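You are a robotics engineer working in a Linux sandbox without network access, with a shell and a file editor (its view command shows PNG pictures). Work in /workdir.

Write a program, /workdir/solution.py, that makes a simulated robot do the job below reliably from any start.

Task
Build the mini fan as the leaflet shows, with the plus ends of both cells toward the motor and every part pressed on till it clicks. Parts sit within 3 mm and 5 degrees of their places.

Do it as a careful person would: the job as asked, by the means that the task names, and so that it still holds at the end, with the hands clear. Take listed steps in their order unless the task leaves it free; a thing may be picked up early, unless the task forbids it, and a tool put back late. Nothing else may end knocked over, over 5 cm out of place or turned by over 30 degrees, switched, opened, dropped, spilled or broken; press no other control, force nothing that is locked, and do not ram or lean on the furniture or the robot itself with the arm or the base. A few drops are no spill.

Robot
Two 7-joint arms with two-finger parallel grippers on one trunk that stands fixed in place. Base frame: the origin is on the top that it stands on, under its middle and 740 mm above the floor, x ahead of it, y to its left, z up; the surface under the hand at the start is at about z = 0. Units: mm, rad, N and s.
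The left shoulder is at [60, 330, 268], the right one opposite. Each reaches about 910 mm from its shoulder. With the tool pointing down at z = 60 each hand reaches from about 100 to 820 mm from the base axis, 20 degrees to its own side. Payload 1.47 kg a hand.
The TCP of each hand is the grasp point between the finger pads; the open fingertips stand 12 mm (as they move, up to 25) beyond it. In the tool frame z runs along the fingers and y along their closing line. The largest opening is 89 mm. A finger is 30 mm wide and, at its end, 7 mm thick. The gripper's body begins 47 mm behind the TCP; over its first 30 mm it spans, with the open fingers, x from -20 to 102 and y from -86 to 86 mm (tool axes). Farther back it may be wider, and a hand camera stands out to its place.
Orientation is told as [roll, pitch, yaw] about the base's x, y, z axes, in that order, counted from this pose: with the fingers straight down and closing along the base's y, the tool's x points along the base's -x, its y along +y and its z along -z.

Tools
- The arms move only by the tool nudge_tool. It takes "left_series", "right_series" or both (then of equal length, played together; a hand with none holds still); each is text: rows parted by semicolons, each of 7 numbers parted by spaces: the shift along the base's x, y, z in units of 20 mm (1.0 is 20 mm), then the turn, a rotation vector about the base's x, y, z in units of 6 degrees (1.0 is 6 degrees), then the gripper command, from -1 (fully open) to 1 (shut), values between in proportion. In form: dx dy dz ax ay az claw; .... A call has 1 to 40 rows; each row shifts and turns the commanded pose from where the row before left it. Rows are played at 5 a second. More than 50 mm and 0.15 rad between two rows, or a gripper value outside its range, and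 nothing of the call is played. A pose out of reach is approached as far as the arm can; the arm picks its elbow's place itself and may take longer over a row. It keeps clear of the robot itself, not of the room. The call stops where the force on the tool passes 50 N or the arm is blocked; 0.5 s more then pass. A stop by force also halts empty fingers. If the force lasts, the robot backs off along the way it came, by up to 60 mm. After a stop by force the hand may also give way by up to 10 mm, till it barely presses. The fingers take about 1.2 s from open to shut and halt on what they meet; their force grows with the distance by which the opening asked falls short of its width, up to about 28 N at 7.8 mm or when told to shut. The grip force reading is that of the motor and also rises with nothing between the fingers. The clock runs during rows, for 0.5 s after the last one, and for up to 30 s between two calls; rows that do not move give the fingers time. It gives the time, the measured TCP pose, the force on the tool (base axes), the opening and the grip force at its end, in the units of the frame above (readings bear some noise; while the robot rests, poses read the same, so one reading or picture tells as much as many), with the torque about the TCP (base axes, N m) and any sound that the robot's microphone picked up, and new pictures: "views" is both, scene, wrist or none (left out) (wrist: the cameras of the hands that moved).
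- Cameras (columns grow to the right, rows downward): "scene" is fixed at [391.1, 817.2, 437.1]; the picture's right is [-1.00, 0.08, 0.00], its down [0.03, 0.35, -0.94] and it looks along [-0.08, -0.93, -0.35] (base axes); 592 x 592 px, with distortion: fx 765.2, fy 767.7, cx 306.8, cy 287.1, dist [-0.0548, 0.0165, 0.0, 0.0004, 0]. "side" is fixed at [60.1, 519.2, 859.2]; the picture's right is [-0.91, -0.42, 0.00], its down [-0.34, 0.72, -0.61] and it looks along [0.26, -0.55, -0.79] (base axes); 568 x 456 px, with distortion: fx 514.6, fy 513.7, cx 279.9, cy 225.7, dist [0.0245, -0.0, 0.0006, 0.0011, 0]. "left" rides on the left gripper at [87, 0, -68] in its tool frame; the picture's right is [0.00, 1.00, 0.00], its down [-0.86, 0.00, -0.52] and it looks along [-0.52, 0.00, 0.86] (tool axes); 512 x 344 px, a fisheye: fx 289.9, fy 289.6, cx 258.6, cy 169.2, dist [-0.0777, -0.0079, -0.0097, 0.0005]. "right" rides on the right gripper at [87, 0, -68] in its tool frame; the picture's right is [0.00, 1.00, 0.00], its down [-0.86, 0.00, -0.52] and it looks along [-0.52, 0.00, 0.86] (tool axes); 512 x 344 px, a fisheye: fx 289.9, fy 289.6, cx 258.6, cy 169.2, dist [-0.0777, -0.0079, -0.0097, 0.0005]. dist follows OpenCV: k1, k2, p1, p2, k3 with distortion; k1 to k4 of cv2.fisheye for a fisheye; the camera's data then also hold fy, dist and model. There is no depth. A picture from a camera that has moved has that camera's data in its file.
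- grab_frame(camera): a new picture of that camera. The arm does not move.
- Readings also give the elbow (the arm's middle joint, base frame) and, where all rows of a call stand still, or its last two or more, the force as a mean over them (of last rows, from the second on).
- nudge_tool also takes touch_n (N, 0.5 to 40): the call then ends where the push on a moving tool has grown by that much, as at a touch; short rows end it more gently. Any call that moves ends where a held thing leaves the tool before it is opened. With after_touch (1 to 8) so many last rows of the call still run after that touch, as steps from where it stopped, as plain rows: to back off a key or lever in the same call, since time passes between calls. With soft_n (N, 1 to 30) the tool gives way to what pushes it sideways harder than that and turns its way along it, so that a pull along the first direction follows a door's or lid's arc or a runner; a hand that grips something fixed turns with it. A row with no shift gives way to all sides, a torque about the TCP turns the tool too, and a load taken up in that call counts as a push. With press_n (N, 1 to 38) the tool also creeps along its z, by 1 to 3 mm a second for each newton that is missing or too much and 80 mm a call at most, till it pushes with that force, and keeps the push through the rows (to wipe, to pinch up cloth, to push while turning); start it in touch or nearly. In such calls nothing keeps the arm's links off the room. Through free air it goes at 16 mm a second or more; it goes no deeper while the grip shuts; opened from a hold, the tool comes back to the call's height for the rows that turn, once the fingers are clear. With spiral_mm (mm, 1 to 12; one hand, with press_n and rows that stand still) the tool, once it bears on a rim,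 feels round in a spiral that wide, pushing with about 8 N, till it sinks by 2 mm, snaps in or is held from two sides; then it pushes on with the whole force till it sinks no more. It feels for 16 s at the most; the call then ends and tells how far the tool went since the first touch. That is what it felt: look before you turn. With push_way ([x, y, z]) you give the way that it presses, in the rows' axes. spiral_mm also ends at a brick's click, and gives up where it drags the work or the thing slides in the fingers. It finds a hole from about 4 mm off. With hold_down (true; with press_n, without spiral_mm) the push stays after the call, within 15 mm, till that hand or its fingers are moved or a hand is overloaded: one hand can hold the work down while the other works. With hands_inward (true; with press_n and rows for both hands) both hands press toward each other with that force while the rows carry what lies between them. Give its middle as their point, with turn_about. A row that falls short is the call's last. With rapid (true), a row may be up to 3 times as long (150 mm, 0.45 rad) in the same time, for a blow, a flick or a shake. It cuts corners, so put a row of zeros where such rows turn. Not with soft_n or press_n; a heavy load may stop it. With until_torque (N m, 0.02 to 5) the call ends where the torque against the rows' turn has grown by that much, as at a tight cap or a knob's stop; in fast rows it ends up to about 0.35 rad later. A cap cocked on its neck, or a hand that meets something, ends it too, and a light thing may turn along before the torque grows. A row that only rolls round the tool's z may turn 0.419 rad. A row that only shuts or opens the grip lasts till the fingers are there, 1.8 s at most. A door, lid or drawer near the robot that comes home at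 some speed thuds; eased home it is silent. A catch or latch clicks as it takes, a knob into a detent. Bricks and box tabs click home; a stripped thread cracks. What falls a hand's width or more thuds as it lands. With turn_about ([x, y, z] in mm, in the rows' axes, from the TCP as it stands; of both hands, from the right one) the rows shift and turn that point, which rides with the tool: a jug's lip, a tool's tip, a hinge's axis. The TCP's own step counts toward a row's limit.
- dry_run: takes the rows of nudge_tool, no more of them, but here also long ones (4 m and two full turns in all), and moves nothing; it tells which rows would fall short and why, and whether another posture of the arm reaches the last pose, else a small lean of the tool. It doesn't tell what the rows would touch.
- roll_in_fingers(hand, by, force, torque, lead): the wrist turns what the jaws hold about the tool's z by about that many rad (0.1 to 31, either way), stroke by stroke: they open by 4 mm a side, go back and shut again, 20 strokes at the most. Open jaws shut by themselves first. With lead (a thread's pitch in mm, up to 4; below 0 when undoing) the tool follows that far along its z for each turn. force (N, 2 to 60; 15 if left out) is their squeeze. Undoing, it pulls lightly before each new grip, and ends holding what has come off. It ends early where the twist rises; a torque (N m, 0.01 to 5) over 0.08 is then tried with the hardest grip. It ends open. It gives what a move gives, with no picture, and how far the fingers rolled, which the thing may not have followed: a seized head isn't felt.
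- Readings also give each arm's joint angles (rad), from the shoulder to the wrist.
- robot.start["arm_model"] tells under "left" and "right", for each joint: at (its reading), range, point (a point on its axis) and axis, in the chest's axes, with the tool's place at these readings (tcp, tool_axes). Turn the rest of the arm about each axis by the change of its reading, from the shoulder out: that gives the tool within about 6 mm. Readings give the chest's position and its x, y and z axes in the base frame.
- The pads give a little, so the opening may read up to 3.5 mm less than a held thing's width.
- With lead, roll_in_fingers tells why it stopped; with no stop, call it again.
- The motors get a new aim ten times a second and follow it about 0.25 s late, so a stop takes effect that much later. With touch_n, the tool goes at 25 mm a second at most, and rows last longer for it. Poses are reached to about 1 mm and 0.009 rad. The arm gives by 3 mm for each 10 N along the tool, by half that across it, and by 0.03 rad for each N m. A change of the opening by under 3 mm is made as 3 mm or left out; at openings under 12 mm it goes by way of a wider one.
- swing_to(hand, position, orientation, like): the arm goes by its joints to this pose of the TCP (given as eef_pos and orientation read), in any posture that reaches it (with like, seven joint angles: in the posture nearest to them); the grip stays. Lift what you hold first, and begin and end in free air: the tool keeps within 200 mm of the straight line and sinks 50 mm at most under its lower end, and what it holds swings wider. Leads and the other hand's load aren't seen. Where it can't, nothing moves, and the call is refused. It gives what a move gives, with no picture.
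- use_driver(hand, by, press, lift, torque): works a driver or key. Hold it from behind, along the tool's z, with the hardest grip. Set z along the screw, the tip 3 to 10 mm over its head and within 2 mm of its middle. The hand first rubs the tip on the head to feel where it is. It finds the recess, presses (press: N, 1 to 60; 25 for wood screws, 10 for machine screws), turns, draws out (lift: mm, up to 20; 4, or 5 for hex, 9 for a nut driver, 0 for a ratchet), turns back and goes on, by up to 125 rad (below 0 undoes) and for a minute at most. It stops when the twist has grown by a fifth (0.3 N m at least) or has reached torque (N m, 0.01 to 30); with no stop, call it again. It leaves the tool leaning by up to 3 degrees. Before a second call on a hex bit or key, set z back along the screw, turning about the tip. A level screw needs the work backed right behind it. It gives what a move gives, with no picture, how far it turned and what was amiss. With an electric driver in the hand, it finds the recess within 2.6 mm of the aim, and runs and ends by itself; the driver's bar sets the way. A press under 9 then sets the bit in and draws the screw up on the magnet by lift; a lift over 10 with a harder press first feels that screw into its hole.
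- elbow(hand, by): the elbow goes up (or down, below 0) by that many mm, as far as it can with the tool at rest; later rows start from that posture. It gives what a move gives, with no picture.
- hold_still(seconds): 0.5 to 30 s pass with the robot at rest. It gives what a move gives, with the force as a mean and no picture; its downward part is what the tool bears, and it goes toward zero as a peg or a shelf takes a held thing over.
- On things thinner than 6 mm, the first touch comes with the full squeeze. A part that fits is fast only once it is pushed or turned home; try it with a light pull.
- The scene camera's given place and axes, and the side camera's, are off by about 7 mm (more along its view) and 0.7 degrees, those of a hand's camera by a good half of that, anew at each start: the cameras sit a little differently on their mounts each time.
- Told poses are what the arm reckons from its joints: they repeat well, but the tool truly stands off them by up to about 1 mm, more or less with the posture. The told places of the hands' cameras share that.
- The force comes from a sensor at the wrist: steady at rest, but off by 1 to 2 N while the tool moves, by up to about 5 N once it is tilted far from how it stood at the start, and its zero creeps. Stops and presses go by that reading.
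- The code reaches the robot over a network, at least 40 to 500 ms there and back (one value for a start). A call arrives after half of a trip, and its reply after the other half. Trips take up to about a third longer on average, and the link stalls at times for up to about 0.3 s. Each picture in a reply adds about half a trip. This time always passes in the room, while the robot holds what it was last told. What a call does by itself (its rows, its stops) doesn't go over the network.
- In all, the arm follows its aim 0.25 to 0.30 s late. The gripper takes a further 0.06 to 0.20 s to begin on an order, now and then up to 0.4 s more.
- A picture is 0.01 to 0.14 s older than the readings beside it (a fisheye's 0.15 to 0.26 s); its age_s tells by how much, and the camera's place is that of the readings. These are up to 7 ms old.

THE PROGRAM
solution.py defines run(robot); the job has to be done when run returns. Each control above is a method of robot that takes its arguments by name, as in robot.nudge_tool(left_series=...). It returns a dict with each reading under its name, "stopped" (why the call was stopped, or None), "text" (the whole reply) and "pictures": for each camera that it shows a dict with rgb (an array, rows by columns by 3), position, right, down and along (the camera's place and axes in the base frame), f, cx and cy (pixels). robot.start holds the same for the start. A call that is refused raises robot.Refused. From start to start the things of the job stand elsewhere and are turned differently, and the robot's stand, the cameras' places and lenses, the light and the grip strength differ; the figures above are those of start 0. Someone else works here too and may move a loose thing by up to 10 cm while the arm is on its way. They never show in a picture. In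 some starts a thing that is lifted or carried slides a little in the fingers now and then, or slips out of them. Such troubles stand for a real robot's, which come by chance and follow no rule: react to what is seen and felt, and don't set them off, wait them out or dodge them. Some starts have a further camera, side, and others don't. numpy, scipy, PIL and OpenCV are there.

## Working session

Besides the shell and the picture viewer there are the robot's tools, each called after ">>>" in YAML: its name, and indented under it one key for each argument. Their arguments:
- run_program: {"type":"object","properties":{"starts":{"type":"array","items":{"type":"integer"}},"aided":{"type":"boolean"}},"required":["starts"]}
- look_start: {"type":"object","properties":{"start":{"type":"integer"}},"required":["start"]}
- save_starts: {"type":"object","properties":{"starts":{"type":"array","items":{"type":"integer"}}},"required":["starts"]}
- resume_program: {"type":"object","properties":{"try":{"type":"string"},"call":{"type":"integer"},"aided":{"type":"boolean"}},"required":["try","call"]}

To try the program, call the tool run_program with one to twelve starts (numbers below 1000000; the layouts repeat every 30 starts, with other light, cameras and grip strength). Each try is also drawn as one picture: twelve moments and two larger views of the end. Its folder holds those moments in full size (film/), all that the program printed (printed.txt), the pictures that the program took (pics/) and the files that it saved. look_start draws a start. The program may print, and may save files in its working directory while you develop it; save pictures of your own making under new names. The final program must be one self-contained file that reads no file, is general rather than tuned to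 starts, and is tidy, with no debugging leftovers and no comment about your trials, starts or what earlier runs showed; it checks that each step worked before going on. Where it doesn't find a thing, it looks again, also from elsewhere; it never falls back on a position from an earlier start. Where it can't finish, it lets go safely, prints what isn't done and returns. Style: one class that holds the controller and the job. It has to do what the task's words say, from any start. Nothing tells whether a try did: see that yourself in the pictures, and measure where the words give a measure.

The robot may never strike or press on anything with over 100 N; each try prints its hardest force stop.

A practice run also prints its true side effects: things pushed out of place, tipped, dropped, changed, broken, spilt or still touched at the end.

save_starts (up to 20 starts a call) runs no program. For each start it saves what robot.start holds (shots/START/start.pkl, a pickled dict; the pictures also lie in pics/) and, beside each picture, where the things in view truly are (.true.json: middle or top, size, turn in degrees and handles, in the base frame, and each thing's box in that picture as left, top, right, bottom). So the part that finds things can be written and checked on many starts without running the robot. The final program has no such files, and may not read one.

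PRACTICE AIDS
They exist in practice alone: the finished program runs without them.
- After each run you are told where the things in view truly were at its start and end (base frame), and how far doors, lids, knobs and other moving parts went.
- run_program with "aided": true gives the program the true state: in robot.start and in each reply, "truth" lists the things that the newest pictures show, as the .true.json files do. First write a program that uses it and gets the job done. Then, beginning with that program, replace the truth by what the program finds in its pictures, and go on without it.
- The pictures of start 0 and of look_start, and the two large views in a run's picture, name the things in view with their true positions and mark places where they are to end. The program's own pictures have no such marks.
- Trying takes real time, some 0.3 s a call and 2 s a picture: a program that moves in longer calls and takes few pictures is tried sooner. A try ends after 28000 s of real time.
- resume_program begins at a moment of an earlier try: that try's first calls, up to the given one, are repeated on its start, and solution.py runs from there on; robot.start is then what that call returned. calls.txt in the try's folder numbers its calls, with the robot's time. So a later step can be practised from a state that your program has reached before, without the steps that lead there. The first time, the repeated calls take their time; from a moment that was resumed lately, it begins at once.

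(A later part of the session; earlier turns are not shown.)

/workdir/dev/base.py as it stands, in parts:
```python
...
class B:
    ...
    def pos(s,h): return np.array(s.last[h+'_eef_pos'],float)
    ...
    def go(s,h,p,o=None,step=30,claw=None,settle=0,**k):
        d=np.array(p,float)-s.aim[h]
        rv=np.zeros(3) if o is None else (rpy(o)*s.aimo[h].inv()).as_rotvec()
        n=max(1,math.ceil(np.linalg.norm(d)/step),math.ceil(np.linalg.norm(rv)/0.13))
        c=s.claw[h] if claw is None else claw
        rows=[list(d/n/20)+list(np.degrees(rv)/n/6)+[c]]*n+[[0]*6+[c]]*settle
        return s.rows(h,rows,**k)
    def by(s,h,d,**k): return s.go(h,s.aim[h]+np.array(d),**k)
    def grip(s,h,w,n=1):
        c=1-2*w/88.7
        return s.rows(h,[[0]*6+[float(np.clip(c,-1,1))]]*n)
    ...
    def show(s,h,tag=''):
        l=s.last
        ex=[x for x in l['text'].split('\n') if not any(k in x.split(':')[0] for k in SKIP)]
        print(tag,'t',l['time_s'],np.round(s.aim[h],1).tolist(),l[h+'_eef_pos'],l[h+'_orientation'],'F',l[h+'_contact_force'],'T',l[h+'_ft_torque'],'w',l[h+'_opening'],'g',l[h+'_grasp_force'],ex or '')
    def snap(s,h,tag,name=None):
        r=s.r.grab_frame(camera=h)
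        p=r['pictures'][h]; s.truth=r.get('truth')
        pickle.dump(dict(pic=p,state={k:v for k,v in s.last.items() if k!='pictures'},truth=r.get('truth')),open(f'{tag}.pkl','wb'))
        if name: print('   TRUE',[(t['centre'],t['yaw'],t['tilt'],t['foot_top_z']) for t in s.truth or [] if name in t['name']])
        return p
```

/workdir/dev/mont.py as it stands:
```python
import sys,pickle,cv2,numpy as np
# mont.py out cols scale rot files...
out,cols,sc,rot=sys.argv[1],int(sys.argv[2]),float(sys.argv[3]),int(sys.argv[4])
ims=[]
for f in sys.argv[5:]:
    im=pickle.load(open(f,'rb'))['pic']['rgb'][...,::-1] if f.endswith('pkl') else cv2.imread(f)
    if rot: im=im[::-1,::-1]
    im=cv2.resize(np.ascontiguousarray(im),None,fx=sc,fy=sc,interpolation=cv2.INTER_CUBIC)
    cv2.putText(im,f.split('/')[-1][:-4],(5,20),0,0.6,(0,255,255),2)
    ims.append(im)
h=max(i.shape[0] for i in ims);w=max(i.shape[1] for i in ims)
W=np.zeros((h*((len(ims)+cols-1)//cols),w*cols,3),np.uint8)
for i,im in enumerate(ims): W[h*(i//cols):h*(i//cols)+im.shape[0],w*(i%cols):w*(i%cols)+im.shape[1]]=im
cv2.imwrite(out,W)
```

>>> run_program:
  starts: [0]
  aided: true

```text
start 0: the program ran to its end; ended at 38 s after 41 calls; force stops 0; side effects: none; picture: runs/006_start0/film.png
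truly, at the start (base frame, mm): fan motor middle [230.0, -145.0, 42.0], turned -90.0 degrees; guard dish middle [235.0, -220.0, 31.0], turned -90.0 degrees; fan propeller middle [320.0, -140.0, 41.0], turned -90.0 degrees; guard cage middle [335.0, -220.0, 36.0], turned -90.0 degrees; blue cell middle [215.0, 230.0, 32.0], turned -90.0 degrees; blue cell middle [265.0, 230.0, 32.0], turned -90.0 degrees; battery cover middle [370.0, 230.0, 35.0], turned -90.0 degrees; mini fan leaflet middle [580.0, -24.0, 133.0], turned -90.0 degrees; fan stick middle [307.0, 45.0, 38.0], turned -90.0 degrees; mini fan board middle [300.0, 25.0, 21.0], turned -90.0 degrees
truly, at the end (base frame, mm): fan motor middle [303.0, -36.0, 47.0], turned -90.0 degrees; guard dish middle [235.0, -220.0, 31.0], turned -90.0 degrees; fan propeller middle [320.0, -140.0, 41.0], turned -90.0 degrees; guard cage middle [335.0, -220.0, 36.0], turned -90.0 degrees; blue cell middle [215.0, 230.0, 32.0], turned -90.0 degrees; blue cell middle [265.0, 230.0, 32.0], turned -90.0 degrees; battery cover middle [370.0, 230.0, 35.0], turned -90.0 degrees; mini fan board middle [300.0, 25.0, 21.0], turned -90.0 degrees; fan stick middle [308.0, 46.0, 38.0], turned -90.0 degrees; mini fan leaflet middle [580.0, -24.0, 133.0], turned -90.0 degrees
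 g 28.1 
in t 22.4 [302.0, -36.7, 76.0] [303.0, -37.1, 81.1] [0.002, -0.004, -1.571] F [-1.8, -5.4, 13.0] T [-0.02, 0.06, 0.0] w 15.0 g 27.6 
in t 23.2 [302.0, -36.7, 74.5] [301.7, -37.2, 74.0] [0.0, -0.004, -1.571] F [-0.2, -0.6, -0.2] T [0.08, -0.04, -0.01] w 15.0 g 27.5 
in t 24.1 [302.0, -36.7, 73.0] [302.1, -37.0, 73.3] [0.002, -0.004, -1.571] F [0.0, -0.3, -0.1] T [0.05, -0.01, -0.01] w 15.0 g 28.3 
in t 24.9 [302.0, -36.7, 71.5] [302.2, -36.9, 72.0] [0.002, -0.004, -1.571] F [0.0, -0.2, -0.1] T [0.04, 0.0, 0.0] w 15.0 g 28.3 
in t 25.7 [302.0, -36.7, 70.0] [302.5, -37.1, 71.1] [0.002, -0.004, -1.571] F [-0.9, -1.3, 3.4] T [0.01, 0.0, -0.01] w 15.0 g 27.7 
in t 26.5 [302.0, -36.7, 68.5] [302.5, -37.1, 71.0] [0.002, -0.005, -1.571] F [-1.8, -2.1, 5.8] T [-0.02, 0.02, -0.01] w 15.0 g 28.1 
in t 27.3 [302.0, -36.7, 67.0] [302.6, -36.6, 70.7] [0.0, -0.005, -1.571] F [-3.8, -3.2, 10.8] T [-0.07, 0.05, -0.02] w 15.0 g 28.0 
in t 28.2 [302.0, -36.7, 65.5] [302.6, -36.2, 70.5] [0.0, -0.005, -1.571] F [-4.8, -4.9, 14.0] T [-0.08, 0.08, -0.01] w 15.0 g 28.2 
in t 29.0 [302.0, -36.7, 64.0] [302.7, -36.1, 70.2] [0.0, -0.004, -1.571] F [-5.7, -4.0, 16.0] T [-0.06, 0.04, 0.0] w 15.0 g 28.2 
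in t 29.8 [302.0, -36.7, 62.5] [302.6, -35.7, 68.8] [0.002, -0.004, -1.571] F [-3.8, -4.0, 15.9] T [-0.05, 0.06, -0.02] w 15.0 g 27.8 
in t 30.7 [302.0, -36.7, 61.0] [302.8, -35.6, 67.5] [0.002, -0.004, -1.569] F [-5.1, -4.0, 16.5] T [-0.02, 0.17, -0.01] w 15.0 g 27.9 
in t 31.5 [302.0, -36.7, 59.5] [302.7, -35.1, 66.1] [0.003, -0.002, -1.571] F [-4.8, -5.2, 17.8] T [-0.01, 0.09, -0.03] w 15.0 g 28.0 ['heard: snap']
in t 32.3 [302.0, -36.7, 58.0] [302.7, -35.2, 66.0] [0.003, -0.002, -1.569] F [-5.4, -4.8, 20.7] T [-0.03, 0.09, -0.01] w 15.0 g 27.8 
in t 33.1 [302.0, -36.7, 56.5] [302.9, -35.2, 66.0] [0.003, -0.002, -1.569] F [-6.5, -6.6, 24.6] T [-0.07, 0.14, -0.01] w 15.0 g 27.8 
in t 34.0 [302.0, -36.7, 55.0] [303.0, -35.1, 65.9] [0.004, -0.002, -1.567] F [-8.0, -8.5, 30.2] T [-0.11, 0.15, 0.06] w 15.0 g 27.5 
   TRUE [([303.0, -36.0, 46.0], -90.0, 1, [28.0, 63.0])]
open t 36.4 [302.0, -36.7, 55.0] [303.5, -35.1, 66.8] [0.004, -0.002, -1.567] F [0.2, -0.2, 0.0] T [0.04, 0.03, -0.01] w 34.7 g 0.1 ['left_mean force: [0.11, -0.23, 0.06]', 'right_mean force: [0.16, -0.18, 0.1]', 'heard: pop']
lift t 37.6 [302.0, -36.7, 95.0] [302.5, -36.7, 94.9] [0.005, 0.0, -1.567] F [-0.4, -0.5, -0.3] T [0.06, -0.05, -0.02] w 34.7 g 0.0 
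   TRUE [([303.0, -36.0, 47.0], -90.0, 0, [29.0, 64.0])]
```

```bash
cd /workdir; R=runs/006_start0; head -24 $R/printed.txt | cut -c1-230; python3 dev/mont.py m1.png 3 1.3 1 $R/a?.pkl
```

```text
above t 5.5 [230.0, -145.0, 130.0] [230.3, -145.4, 130.1] [0.002, -0.002, -1.572] F [0.1, -0.2, 0.4] T [0.02, 0.01, 0.0] w 39.4 g 0.1 
down t 7.1 [230.0, -145.0, 67.0] [229.8, -145.7, 67.3] [0.0, -0.004, -1.571] F [0.2, -0.1, 0.0] T [0.02, 0.03, -0.01] w 39.4 g 0.0 
   TRUE [([230.0, -145.0, 42.0], -90.0, 0, [25.0, 59.0])]
grip t 8.6 [230.0, -145.0, 67.0] [229.8, -145.6, 67.3] [0.002, -0.004, -1.571] F [0.1, -0.2, 0.0] T [0.02, 0.03, 0.0] w 15.0 g 27.6 ['left_mean force: [0.07, -0.18, 0.0]', 'right_mean force: [0.14, -0.24, -0.1]']
   TRUE [([230.0, -145.0, 42.0], -90.0, 0, [25.0, 59.0])]
lift t 9.8 [230.0, -145.0, 107.0] [229.7, -145.3, 106.6] [0.0, -0.004, -1.571] F [0.0, 0.0, -0.4] T [0.01, 0.0, -0.01] w 15.0 g 27.6 
   TRUE [([230.0, -144.0, 82.0], -90.0, 0, [64.0, 99.0])]
over t 11.5 [302.0, -36.7, 107.0] [302.5, -36.5, 106.4] [0.0, -0.004, -1.571] F [-0.1, -0.4, -0.4] T [0.07, -0.01, 0.0] w 15.0 g 27.9 
over t 12.4 [302.0, -36.7, 94.0] [301.7, -36.7, 94.1] [0.0, -0.004, -1.569] F [-0.1, 0.0, -0.2] T [0.0, -0.01, 0.0] w 15.0 g 27.6 
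   TRUE [([302.0, -36.0, 69.0], -90.0, 0, [52.0, 86.0])]
in t 13.3 [302.0, -36.7, 92.5] [302.2, -37.1, 93.1] [0.002, -0.004, -1.571] F [-0.3, -0.3, -0.5] T [0.05, -0.05, 0.0] w 15.0 g 27.9 
in t 14.2 [302.0, -36.7, 91.0] [302.2, -36.9, 90.5] [0.0, -0.004, -1.571] F [0.2, -0.2, -0.1] T [0.04, 0.04, -0.01] w 15.0 g 28.2 
in t 15.0 [302.0, -36.7, 89.5] [302.1, -37.0, 89.7] [0.0, -0.004, -1.571] F [-0.2, 0.1, -0.3] T [0.0, -0.02, -0.01] w 15.0 g 27.9 
in t 15.8 [302.0, -36.7, 88.0] [301.9, -36.9, 88.5] [0.0, -0.004, -1.571] F [-0.5, -0.4, 0.0] T [0.06, -0.08, 0.0] w 15.0 g 28.0 
in t 16.6 [302.0, -36.7, 86.5] [302.2, -36.9, 86.2] [0.0, -0.004, -1.571] F [-0.2, -0.4, -0.2] T [0.06, -0.03, 0.01] w 15.0 g 28.0 
in t 17.4 [302.0, -36.7, 85.0] [302.4, -37.0, 85.1] [0.002, -0.004, -1.571] F [-0.3, -0.3, -0.3] T [0.03, -0.04, 0.01] w 15.0 g 27.9 
in t 18.3 [302.0, -36.7, 83.5] [302.4, -36.9, 83.9] [0.002, -0.004, -1.571] F [-0.4, -0.4, -0.2] T [0.05, -0.06, 0.0] w 15.0 g 27.7 
in t 19.1 [302.0, -36.7, 82.0] [302.4, -36.7, 81.8] [0.0, -0.004, -1.571] F [-0.2, -0.6, -0.3] T [0.11, -0.03, -0.01] w 15.0 g 27.8 
in t 19.9 [302.0, -36.7, 80.5] [302.6, -36.7, 81.5] [0.002, -0.004, -1.571] F [-0.1, -1.1, 1.4] T [0.09, -0.02, -0.01] w 15.0 g 27.6 
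in t 20.7 [302.0, -36.7, 79.0] [302.5, -36.8, 81.4] [0.004, -0.003, -1.571] F [0.3, -2.7, 4.8] T [0.1, -0.03, -0.02] w 15.0 g 27.9 
in t 21.6 [302.0, -36.7, 77.5] [302.7, -36.7, 81.3] [0.0, -0.004, -1.569] F [-2.2, -3.4, 8.6] T [0.02, 0.08, 0.01] w 15.0 g 28.1 
in t 22.4 [302.0, -36.7, 76.0] [303.0, -37.1, 81.1] [0.002, -0.004, -1.571] F [-1.8, -5.4, 13.0] T [-0.02, 0.06, 0.0] w 15.0 g 27.6 
in t 23.2 [302.0, -36.7, 74.5] [301.7, -37.2, 74.0] [0.0, -0.004, -1.571] F [-0.2, -0.6, -0.2] T [0.08, -0.04, -0.01] w 15.0 g 27.5 
in t 24.1 [302.0, -36.7, 73.0] [302.1, -37.0, 73.3] [0.002, -0.004, -1.571] F [0.0, -0.3, -0.1] T [0.05, -0.01, -0.01] w 15.0 g 28.3 
```

View /workdir/m1.png

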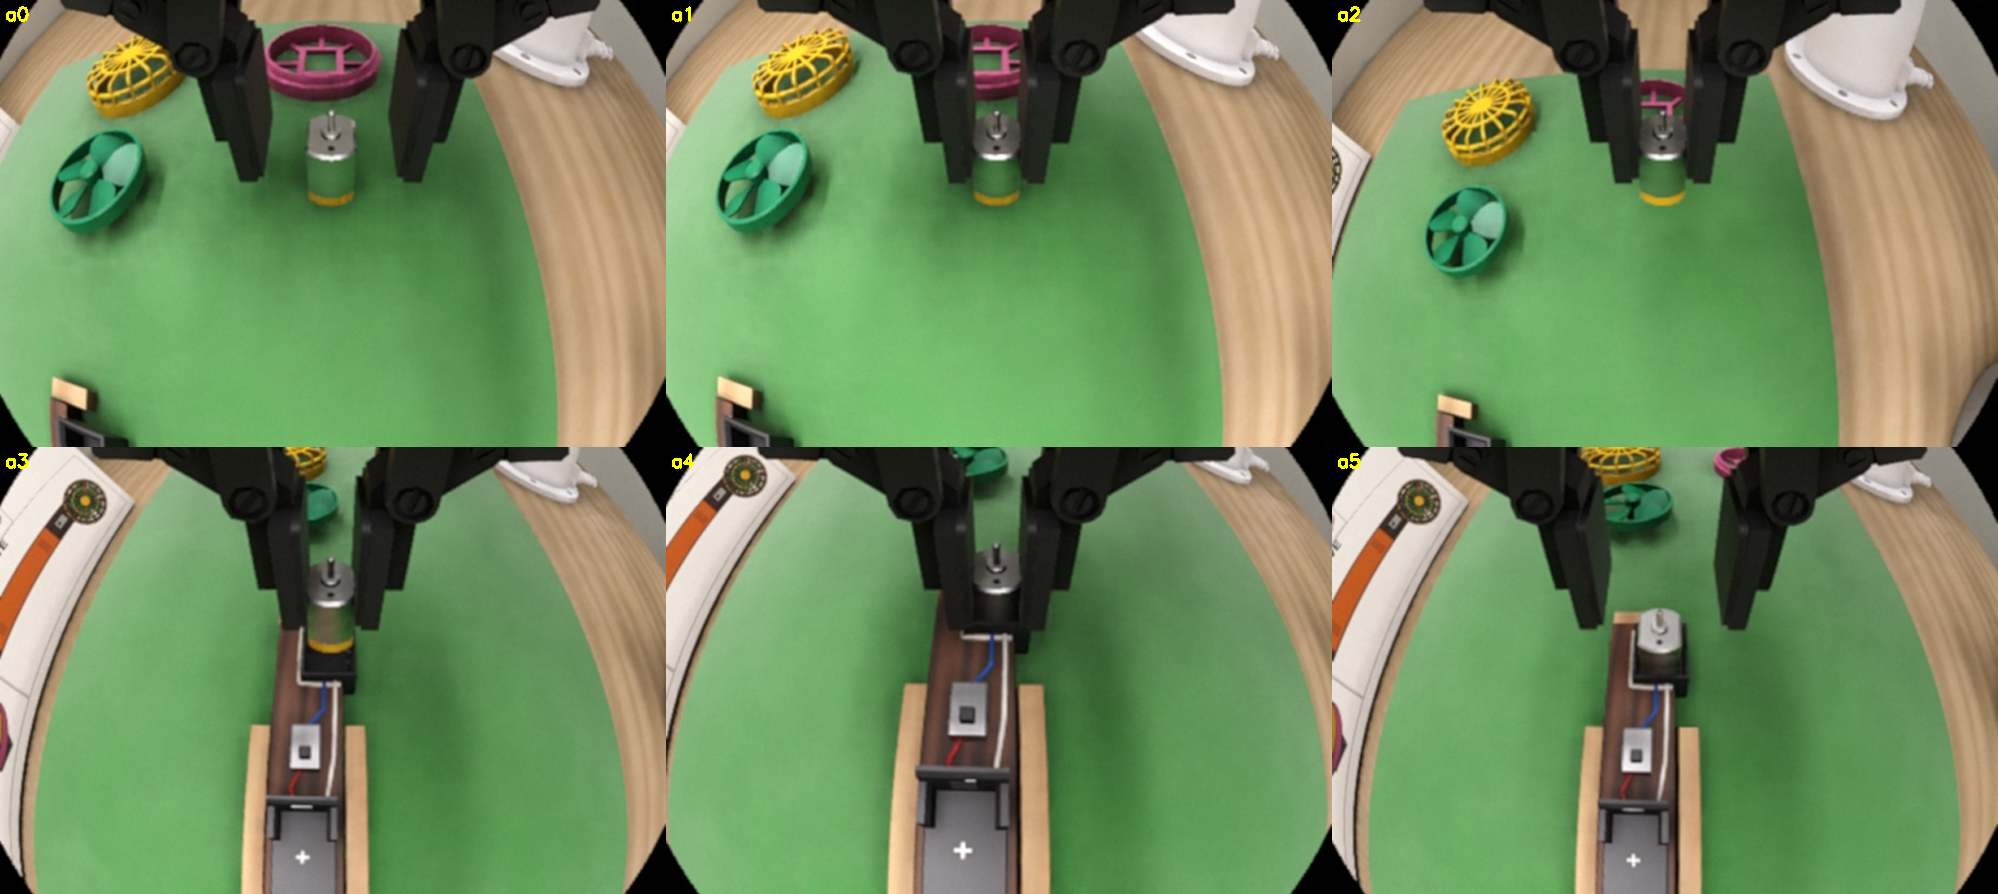

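View /workdir/runs/006_start0/film.png

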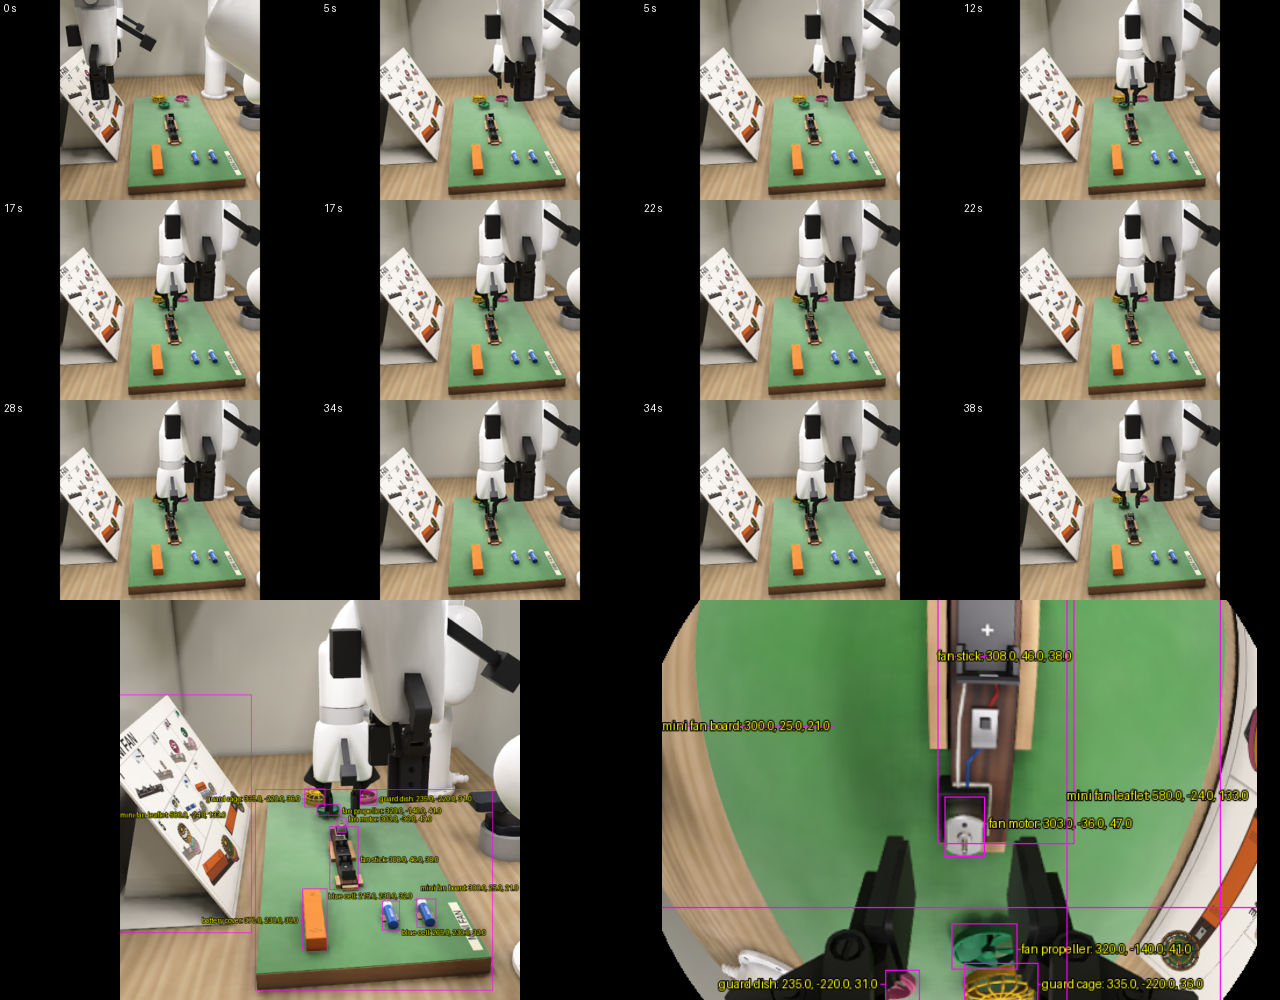

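```bash
cd /workdir; cat dev/base.py > solution.py; cat >> solution.py <<'E'
def run(robot):
    b=B(robot)
    h='right'
    b.grip(h,8); b.show(h,'open')
    b.go(h,[303,-36,82],[0,0,Q]); b.show(h,'over'); b.snap(h,'a3','motor')
    for i in range(30):
        F=np.array(b.last[h+'_contact_force'])
        b.by(h,[0.1*F[0],0.1*F[1],-1.0]); b.show(h,'in')
        if i%3==2: b.snap(h,'a4','motor')
        if b.last[h+'_contact_force'][2]>38: break
    b.snap(h,'a4','motor')
    for i in range(8):
        b.by(h,[0,0,2.0]); b.show(h,'out')
    b.by(h,[0,0,30]); b.show(h,'lift'); b.snap(h,'a5','motor')
E
```

```text
(no output)
```

>>> resume_program:
  try: "006_start0"
  call: 40
  aided: true

```text
start 0: the program ran to its end; ended at 68 s after 43 calls; force stops 0; side effects: none; picture: runs/007_start0/film.png
truly, at the start (base frame, mm): fan motor middle [230.0, -145.0, 42.0], turned -90.0 degrees; guard dish middle [235.0, -220.0, 31.0], turned -90.0 degrees; fan propeller middle [320.0, -140.0, 41.0], turned -90.0 degrees; guard cage middle [335.0, -220.0, 36.0], turned -90.0 degrees; blue cell middle [215.0, 230.0, 32.0], turned -90.0 degrees; blue cell middle [265.0, 230.0, 32.0], turned -90.0 degrees; battery cover middle [370.0, 230.0, 35.0], turned -90.0 degrees; mini fan leaflet middle [580.0, -24.0, 133.0], turned -90.0 degrees; fan stick middle [307.0, 45.0, 38.0], turned -90.0 degrees; mini fan board middle [300.0, 25.0, 21.0], turned -90.0 degrees
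truly, at the end (base frame, mm): fan motor middle [302.0, -37.0, 45.0], turned -90.0 degrees; guard dish middle [235.0, -220.0, 31.0], turned -90.0 degrees; fan propeller middle [320.0, -140.0, 41.0], turned -90.0 degrees; guard cage middle [335.0, -220.0, 36.0], turned -90.0 degrees; blue cell middle [215.0, 230.0, 32.0], turned -90.0 degrees; blue cell middle [265.0, 230.0, 32.0], turned -90.0 degrees; battery cover middle [370.0, 230.0, 35.0], turned -90.0 degrees; mini fan board middle [300.0, 25.0, 21.0], turned -90.0 degrees; fan stick middle [307.0, 45.0, 38.0], turned -90.0 degrees; mini fan leaflet middle [580.0, -24.0, 133.0], turned -90.0 degrees
] w 8.8 g 1.3 
   TRUE [([303.0, -36.0, 45.0], -90.0, 1, [28.0, 63.0])]
in t 53.8 [300.4, -39.0, 66.0] [303.1, -35.9, 77.5] [0.003, 0.002, -1.574] F [-2.9, -4.9, 26.1] T [-0.11, 0.16, 0.0] w 8.5 g 1.2 
in t 54.6 [300.1, -39.5, 65.0] [303.1, -35.9, 77.5] [0.003, 0.004, -1.574] F [-3.4, -3.9, 28.0] T [-0.1, 0.17, 0.0] w 8.8 g 1.6 
in t 55.5 [299.8, -39.9, 64.0] [303.2, -35.9, 77.5] [0.003, 0.004, -1.574] F [-4.1, -5.0, 30.9] T [-0.11, 0.2, -0.01] w 8.8 g 1.4 
   TRUE [([303.0, -36.0, 45.0], -90.0, 0, [28.0, 63.0])]
in t 56.4 [299.4, -40.4, 63.0] [303.1, -36.0, 77.4] [0.005, 0.005, -1.574] F [-3.3, -4.3, 32.3] T [-0.12, 0.14, 0.01] w 8.8 g 1.5 
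in t 57.2 [299.0, -40.8, 62.0] [303.1, -35.9, 77.4] [0.007, 0.005, -1.574] F [-3.9, -5.0, 34.8] T [-0.15, 0.15, 0.01] w 8.8 g 1.8 
in t 58.8 [298.6, -41.3, 61.0] [303.3, -36.1, 75.8] [0.009, 0.007, -1.573] F [-4.8, -3.5, 35.2] T [-0.11, 0.12, 0.0] w 21.8 g 8.5 
   TRUE [([303.0, -36.0, 45.0], -90.0, 0, [28.0, 62.0])]
in t 59.7 [298.2, -41.6, 60.0] [303.2, -36.2, 77.7] [0.007, 0.007, -1.573] F [-3.7, -5.9, 39.0] T [-0.09, 0.22, 0.01] w 6.8 g 0.9 
   TRUE [([303.0, -36.0, 45.0], -90.0, 0, [28.0, 62.0])]
out t 60.7 [298.2, -41.6, 62.0] [303.1, -36.2, 77.7] [0.009, 0.009, -1.573] F [-2.7, -4.8, 36.1] T [-0.06, 0.19, 0.01] w 6.8 g 0.9 
out t 61.5 [298.2, -41.6, 64.0] [303.0, -36.3, 77.8] [0.009, 0.009, -1.573] F [-1.1, -2.6, 30.4] T [-0.02, 0.12, 0.01] w 6.8 g 1.7 
out t 62.3 [298.2, -41.6, 66.0] [302.9, -36.4, 77.8] [0.011, 0.011, -1.573] F [0.8, -0.4, 24.5] T [0.04, 0.06, 0.0] w 7.1 g 1.8 
out t 63.1 [298.2, -41.6, 68.0] [302.7, -36.5, 77.9] [0.011, 0.012, -1.573] F [2.3, 1.7, 18.7] T [0.11, -0.03, 0.0] w 7.1 g 1.6 
out t 64.2 [298.2, -41.6, 70.0] [302.7, -36.7, 77.8] [0.011, 0.012, -1.573] F [2.2, 3.6, 14.0] T [0.16, -0.05, -0.02] w 6.8 g 0.6 
out t 65.0 [298.2, -41.6, 72.0] [301.7, -38.0, 77.9] [0.009, 0.011, -1.571] F [2.7, 3.4, 9.6] T [0.15, -0.08, 0.01] w 6.5 g 0.0 
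out t 65.8 [298.2, -41.6, 74.0] [301.0, -38.6, 78.1] [0.009, 0.007, -1.571] F [3.2, 3.1, 5.3] T [0.11, -0.06, 0.01] w 6.8 g 1.2 
out t 67.3 [300.2, -40.1, 78.6] [300.2, -40.1, 78.6] [0.007, 0.005, -1.573] F [0.9, -0.1, -0.1] T [0.06, -0.03, -0.02] w 6.5 g 0.6 ['stopped in row 1 (right hand): the held thing left the tool; the commanded pose is now the measured one']
lift t 68.1 [300.2, -40.1, 108.6] [299.2, -40.6, 107.8] [0.005, 0.003, -1.573] F [-0.2, -0.4, -0.3] T [0.05, -0.02, -0.01] w 6.5 g 0.1 
   TRUE [([302.0, -37.0, 45.0], -90.0, 0, [28.0, 63.0])]
```

```bash
cd /workdir; cat > dev/p.sh <<'E'
#!/bin/bash
R=$(ls -d /workdir/runs/* | tail -1); echo $R; sed -e "s/'left_mean force[^']*', //" -e 's/-0\.0\([],]\)/0\1/g' -e 's/\([[ ]\)0\.0\([],]\)/\10\2/g' -e 's/, /,/g' $R/printed.txt | cut -c1-${1:-260}
E
chmod +x dev/p.sh; dev/p.sh
```

```text
/workdir/runs/007_start0
open t 39.0 [302.3,-36.8,94.9] [302.4,-36.7,95.1] [0.005,-0.002,-1.567] F [-0.3,-0.5,-0.3] T [0.07,-0.05,-0.01] w 8.2 g 0.0 ['right_mean force: [-0.26,-0.43,-0.24]']
over t 39.8 [303.0,-36.0,82.0] [302.9,-36.1,82.6] [-0.005,0,-1.576] F [-0.1,-0.1,-0.3] T [0.01,-0.01,-0.01] w 8.2 g 0.1 
   TRUE [([303.0,-36.0,47.0],-90.0,0,[29.0,64.0])]
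in t 40.8 [303.0,-36.0,81.0] [302.8,-36.3,81.4] [-0.004,0,-1.576] F [-0.3,-0.4,0.1] T [0.06,-0.04,-0.01] w 8.2 g 0.0 
in t 41.6 [303.0,-36.0,80.0] [302.7,-36.2,80.3] [-0.004,0,-1.576] F [0.2,0,0] T [0,0.03,-0.01] w 8.2 g 0.0 
in t 42.4 [303.0,-36.0,79.0] [303.0,-35.9,79.3] [-0.004,0,-1.576] F [0,-0.2,0.1] T [0.04,-0.01,0] w 8.2 g 0.0 
   TRUE [([303.0,-36.0,47.0],-90.0,0,[29.0,64.0])]
in t 43.4 [303.0,-36.1,78.0] [303.1,-35.8,79.2] [-0.004,0,-1.576] F [-0.4,-0.7,2.4] T [0.05,0.01,0] w 8.2 g 0.1 
in t 44.2 [302.9,-36.1,77.0] [303.2,-35.7,79.0] [-0.004,-0.002,-1.576] F [-1.6,-1.7,5.2] T [0.02,0.02,-0.01] w 8.2 g 0.1 
in t 45.0 [302.8,-36.3,76.0] [303.3,-35.7,78.9] [-0.004,0,-1.574] F [-2.2,-0.9,7.4] T [0.03,0.04,0] w 8.2 g 0.0 
   TRUE [([304.0,-36.0,46.0],-90.0,1,[29.0,64.0])]
in t 46.0 [302.6,-36.4,75.0] [303.3,-35.7,78.8] [-0.002,0,-1.576] F [-1.4,-1.7,9.3] T [-0.01,0.03,0] w 8.2 g 0.0 
in t 46.8 [302.4,-36.6,74.0] [303.2,-35.7,78.9] [-0.002,0,-1.576] F [-1.9,-2.6,12.0] T [-0.04,0.07,0] w 8.2 g 0.0 
in t 47.6 [302.2,-36.8,73.0] [303.3,-35.7,78.8] [-0.002,0,-1.576] F [-2.8,-3.4,14.7] T [-0.07,0.09,0] w 8.5 g 1.0 
   TRUE [([304.0,-36.0,46.0],-90.0,1,[29.0,64.0])]
in t 48.6 [302.0,-37.2,72.0] [303.4,-35.7,78.7] [-0.002,0,-1.574] F [-3.5,-2.6,16.6] T [-0.05,0.11,-0.01] w 8.5 g 0.8 
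in t 49.4 [301.6,-37.4,71.0] [303.0,-35.9,77.7] [0,0.002,-1.576] F [-1.6,-2.6,15.0] T [-0.01,0.08,-0.01] w 8.2 g 0.3 ['heard: snap']
in t 50.2 [301.4,-37.7,70.0] [303.0,-35.9,77.6] [0.002,0.002,-1.576] F [-1.4,-2.7,16.5] T [-0.04,0.09,-0.01] w 8.2 g 0.1 
   TRUE [([303.0,-36.0,45.0],-90.0,1,[28.0,63.0])]
in t 51.2 [301.3,-38.0,69.0] [303.1,-35.9,77.6] [0.002,0.002,-1.576] F [-2.2,-3.6,19.2] T [-0.06,0.1,-0.01] w 8.5 g 0.8 
in t 52.0 [301.1,-38.3,68.0] [303.1,-35.9,77.6] [0.002,0.004,-1.574] F [-3.0,-2.7,21.3] T [-0.06,0.12,0] w 8.5 g 0.6 
in t 52.8 [300.8,-38.6,67.0] [303.2,-35.9,77.5] [0.002,0.004,-1.574] F [-3.8,-3.8,24.0] T [-0.06,0.16,-0.01] w 8.8 g 1.3 
   TRUE [([303.0,-36.0,45.0],-90.0,1,[28.0,63.0])]
in t 53.8 [300.4,-39.0,66.0] [303.1,-35.9,77.5] [0.003,0.002,-1.574] F [-2.9,-4.9,26.1] T [-0.11,0.16,0] w 8.5 g 1.2 
in t 54.6 [300.1,-39.5,65.0] [303.1,-35.9,77.5] [0.003,0.004,-1.574] F [-3.4,-3.9,28.0] T [-0.1,0.17,0] w 8.8 g 1.6 
in t 55.5 [299.8,-39.9,64.0] [303.2,-35.9,77.5] [0.003,0.004,-1.574] F [-4.1,-5.0,30.9] T [-0.11,0.2,-0.01] w 8.8 g 1.4 
   TRUE [([303.0,-36.0,45.0],-90.0,0,[28.0,63.0])]
in t 56.4 [299.4,-40.4,63.0] [303.1,-36.0,77.4] [0.005,0.005,-1.574] F [-3.3,-4.3,32.3] T [-0.12,0.14,0.01] w 8.8 g 1.5 
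in t 57.2 [299.0,-40.8,62.0] [303.1,-35.9,77.4] [0.007,0.005,-1.574] F [-3.9,-5.0,34.8] T [-0.15,0.15,0.01] w 8.8 g 1.8 
in t 58.8 [298.6,-41.3,61.0] [303.3,-36.1,75.8] [0.009,0.007,-1.573] F [-4.8,-3.5,35.2] T [-0.11,0.12,0] w 21.8 g 8.5 
   TRUE [([303.0,-36.0,45.0],-90.0,0,[28.0,62.0])]
in t 59.7 [298.2,-41.6,60.0] [303.2,-36.2,77.7] [0.007,0.007,-1.573] F [-3.7,-5.9,39.0] T [-0.09,0.22,0.01] w 6.8 g 0.9 
   TRUE [([303.0,-36.0,45.0],-90.0,0,[28.0,62.0])]
out t 60.7 [298.2,-41.6,62.0] [303.1,-36.2,77.7] [0.009,0.009,-1.573] F [-2.7,-4.8,36.1] T [-0.06,0.19,0.01] w 6.8 g 0.9 
out t 61.5 [298.2,-41.6,64.0] [303.0,-36.3,77.8] [0.009,0.009,-1.573] F [-1.1,-2.6,30.4] T [-0.02,0.12,0.01] w 6.8 g 1.7 
out t 62.3 [298.2,-41.6,66.0] [302.9,-36.4,77.8] [0.011,0.011,-1.573] F [0.8,-0.4,24.5] T [0.04,0.06,0] w 7.1 g 1.8 
out t 63.1 [298.2,-41.6,68.0] [302.7,-36.5,77.9] [0.011,0.012,-1.573] F [2.3,1.7,18.7] T [0.11,-0.03,0] w 7.1 g 1.6 
out t 64.2 [298.2,-41.6,70.0] [302.7,-36.7,77.8] [0.011,0.012,-1.573] F [2.2,3.6,14.0] T [0.16,-0.05,-0.02] w 6.8 g 0.6 
out t 65.0 [298.2,-41.6,72.0] [301.7,-38.0,77.9] [0.009,0.011,-1.571] F [2.7,3.4,9.6] T [0.15,-0.08,0.01] w 6.5 g 0.0 
out t 65.8 [298.2,-41.6,74.0] [301.0,-38.6,78.1] [0.009,0.007,-1.571] F [3.2,3.1,5.3] T [0.11,-0.06,0.01] w 6.8 g 1.2 
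out t 67.3 [300.2,-40.1,78.6] [300.2,-40.1,78.6] [0.007,0.005,-1.573] F [0.9,-0.1,-0.1] T [0.06,-0.03,-0.02] w 6.5 g 0.6 ['stopped in row 1 (right hand): the held thing left the tool; the commanded pose is now the measured one']
lift t 68.1 [300.2,-40.1,108.6] [299.2,-40.6,107.8] [0.005,0.003,-1.573] F [-0.2,-0.4,-0.3] T [0.05,-0.02,-0.01] w 6.5 g 0.1 
   TRUE [([302.0,-37.0,45.0],-90.0,0,[28.0,63.0])]
```

```bash
cd /workdir; tail -3 runs/007_start0/calls.txt; cat >> dev/base.py <<'E'
    def push(s,h,n,fmax,dz=1.0,name=None,stop_snap=False):
        sh=np.array([60,330 if h=='left' else -330]); rad=s.pos(h)[:2]-sh; rad/=np.linalg.norm(rad)
        for i in range(n):
            F=np.array(s.last[h+'_contact_force'])
            lat=0.15*F[:2]-(0.45*dz*rad if F[2]>1.5 else 0) if np.linalg.norm(F)>1.2 else np.zeros(2)
            s.by(h,[lat[0],lat[1],-dz]); s.show(h,'in')
            if s.last[h+'_contact_force'][2]>fmax or (stop_snap and 'snap' in s.last['text']): break
    def relax(s,h):
        s.go(h,s.pos(h)+[0,0,-0.5]); s.show(h,'relax')
E
cat dev/base.py > solution.py; cat >> solution.py <<'E'
def run(robot):
    b=B(robot)
    h='right'
    b.go(h,[235,-220,110],[0,0,Q],claw=-0.75); b.show(h,'above')
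    b.go(h,[235,-220,48.5],step=15); b.show(h,'down'); b.snap(h,'a0','dish')
    b.grip(h,0); b.show(h,'grip'); b.snap(h,'a1','dish')
    b.by(h,[0,0,50]); b.show(h,'lift'); b.snap(h,'a2','dish')
    b.go(h,[302,-37,98]); b.show(h,'over')
    b.go(h,[302,-37,80]); b.show(h,'over'); b.snap(h,'a3','dish')
    b.push(h,40,26)
    b.snap(h,'a4','dish')
    b.relax(h)
    b.grip(h,75); b.show(h,'open')
    b.by(h,[0,0,40]); b.show(h,'lift'); b.snap(h,'a5','dish')
E
```

```text
81 67.3 s nudge_tool
82 68.1 s nudge_tool
83 68.2 s grab_frame
```

>>> resume_program:
  try: "007_start0"
  call: 82
  aided: true

```text
start 0: the program ran to its end; ended at 115 s after 55 calls; force stops 0; side effects: none; picture: runs/008_start0/film.png
truly, at the start (base frame, mm): fan motor middle [230.0, -145.0, 42.0], turned -90.0 degrees; guard dish middle [235.0, -220.0, 31.0], turned -90.0 degrees; fan propeller middle [320.0, -140.0, 41.0], turned -90.0 degrees; guard cage middle [335.0, -220.0, 36.0], turned -90.0 degrees; blue cell middle [215.0, 230.0, 32.0], turned -90.0 degrees; blue cell middle [265.0, 230.0, 32.0], turned -90.0 degrees; battery cover middle [370.0, 230.0, 35.0], turned -90.0 degrees; mini fan leaflet middle [580.0, -24.0, 133.0], turned -90.0 degrees; fan stick middle [307.0, 45.0, 38.0], turned -90.0 degrees; mini fan board middle [300.0, 25.0, 21.0], turned -90.0 degrees
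truly, at the end (base frame, mm): fan motor middle [303.0, -38.0, 45.0], turned -90.0 degrees; guard dish middle [303.0, -38.0, 47.0], turned -90.0 degrees; fan propeller middle [320.0, -140.0, 41.0], turned -90.0 degrees; guard cage middle [335.0, -220.0, 36.0], turned -90.0 degrees; blue cell middle [215.0, 230.0, 32.0], turned -90.0 degrees; blue cell middle [265.0, 230.0, 32.0], turned -90.0 degrees; battery cover middle [370.0, 230.0, 35.0], turned -90.0 degrees; mini fan board middle [300.0, 25.0, 21.0], turned -90.0 degrees; fan stick middle [308.0, 44.0, 38.0], turned -90.0 degrees; mini fan leaflet middle [580.0, -24.0, 133.0], turned -90.0 degrees
.9, 16.0] T [0.05, 0.03, -0.01] w 58.1 g 28.0 
in t 100.6 [296.4, -41.7, 53.0] [301.9, -37.2, 60.6] [0.012, 0.009, -1.569] F [-0.1, 0.5, 15.7] T [0.09, -0.05, -0.01] w 58.1 g 27.8 
in t 101.5 [296.1, -42.0, 52.0] [301.9, -37.4, 60.0] [0.016, 0.01, -1.571] F [1.9, 2.9, 13.9] T [0.13, -0.09, -0.01] w 58.1 g 27.5 
in t 102.3 [296.1, -41.9, 51.0] [301.8, -37.5, 59.0] [0.012, 0.009, -1.572] F [2.1, 0.5, 15.5] T [0.07, -0.05, -0.01] w 58.1 g 27.9 
in t 103.1 [296.1, -42.2, 50.0] [301.7, -37.6, 58.6] [0.014, 0.01, -1.571] F [2.2, 2.6, 15.3] T [0.11, -0.04, -0.03] w 58.1 g 27.3 
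in t 104.0 [296.2, -42.1, 49.0] [301.4, -37.6, 57.7] [0.014, 0.01, -1.571] F [2.4, 2.5, 15.4] T [0.09, -0.04, -0.01] w 58.1 g 27.1 
in t 104.8 [296.2, -42.1, 48.0] [301.6, -38.1, 56.2] [0.012, 0.009, -1.571] F [2.4, 1.0, 15.8] T [0.06, 0.0, -0.01] w 58.1 g 27.5 
in t 105.6 [296.3, -42.3, 47.0] [301.6, -38.0, 54.8] [0.014, 0.009, -1.571] F [2.0, 1.1, 15.7] T [0.03, -0.03, -0.01] w 57.5 g 27.1 
in t 106.4 [296.3, -42.5, 46.0] [301.6, -38.0, 54.5] [0.014, 0.011, -1.571] F [1.9, 3.1, 15.5] T [0.03, -0.04, -0.01] w 57.5 g 27.0 
in t 107.2 [296.3, -42.4, 45.0] [301.5, -38.0, 52.9] [0.012, 0.009, -1.571] F [2.0, 0.8, 15.3] T [0.04, -0.02, 0.0] w 57.5 g 26.9 
in t 108.0 [296.3, -42.6, 44.0] [301.8, -38.1, 52.2] [0.012, 0.009, -1.572] F [2.0, 1.0, 15.1] T [0.04, -0.02, -0.01] w 57.5 g 27.0 
in t 108.9 [296.3, -42.8, 43.0] [301.7, -38.5, 50.6] [0.014, 0.01, -1.571] F [2.2, 2.5, 14.9] T [0.08, -0.01, -0.01] w 57.5 g 27.2 
in t 109.7 [296.4, -42.8, 42.0] [301.8, -38.4, 49.8] [0.012, 0.009, -1.571] F [2.0, 1.1, 15.1] T [0.08, -0.04, 0.0] w 57.5 g 27.0 
in t 110.5 [296.4, -43.0, 41.0] [301.6, -38.5, 49.0] [0.014, 0.011, -1.571] F [1.8, 3.2, 14.6] T [0.06, -0.05, 0.0] w 57.5 g 26.1 
in t 111.3 [296.4, -42.8, 40.0] [301.7, -38.9, 47.9] [0.012, 0.009, -1.571] F [2.0, 1.4, 14.9] T [0.06, -0.03, -0.01] w 57.5 g 26.6 
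   TRUE [([302.0, -38.0, 47.0], -90.0, 0, [41.0, 53.0])]
relax t 112.3 [301.7, -38.9, 47.4] [302.4, -38.7, 48.2] [0.002, 0.002, -1.569] F [-1.4, 0.4, 1.2] T [0.09, -0.03, 0.05] w 57.5 g 26.4 
open t 113.5 [301.7, -38.9, 47.4] [302.5, -38.6, 48.1] [0.002, 0.002, -1.569] F [-0.3, -0.3, -0.1] T [0.04, -0.05, -0.01] w 75.5 g 0.0 ['left_mean force: [0.14, -0.33, -0.12]', 'right_mean force: [-0.44, -0.15, 0.18]']
lift t 114.6 [301.7, -38.9, 87.4] [303.3, -38.3, 88.4] [0.004, 0.004, -1.569] F [-0.1, 0.0, 0.1] T [0.01, -0.02, -0.01] w 75.5 g 0.0 
   TRUE [([303.0, -38.0, 47.0], -90.0, 0, [41.0, 53.0])]
```

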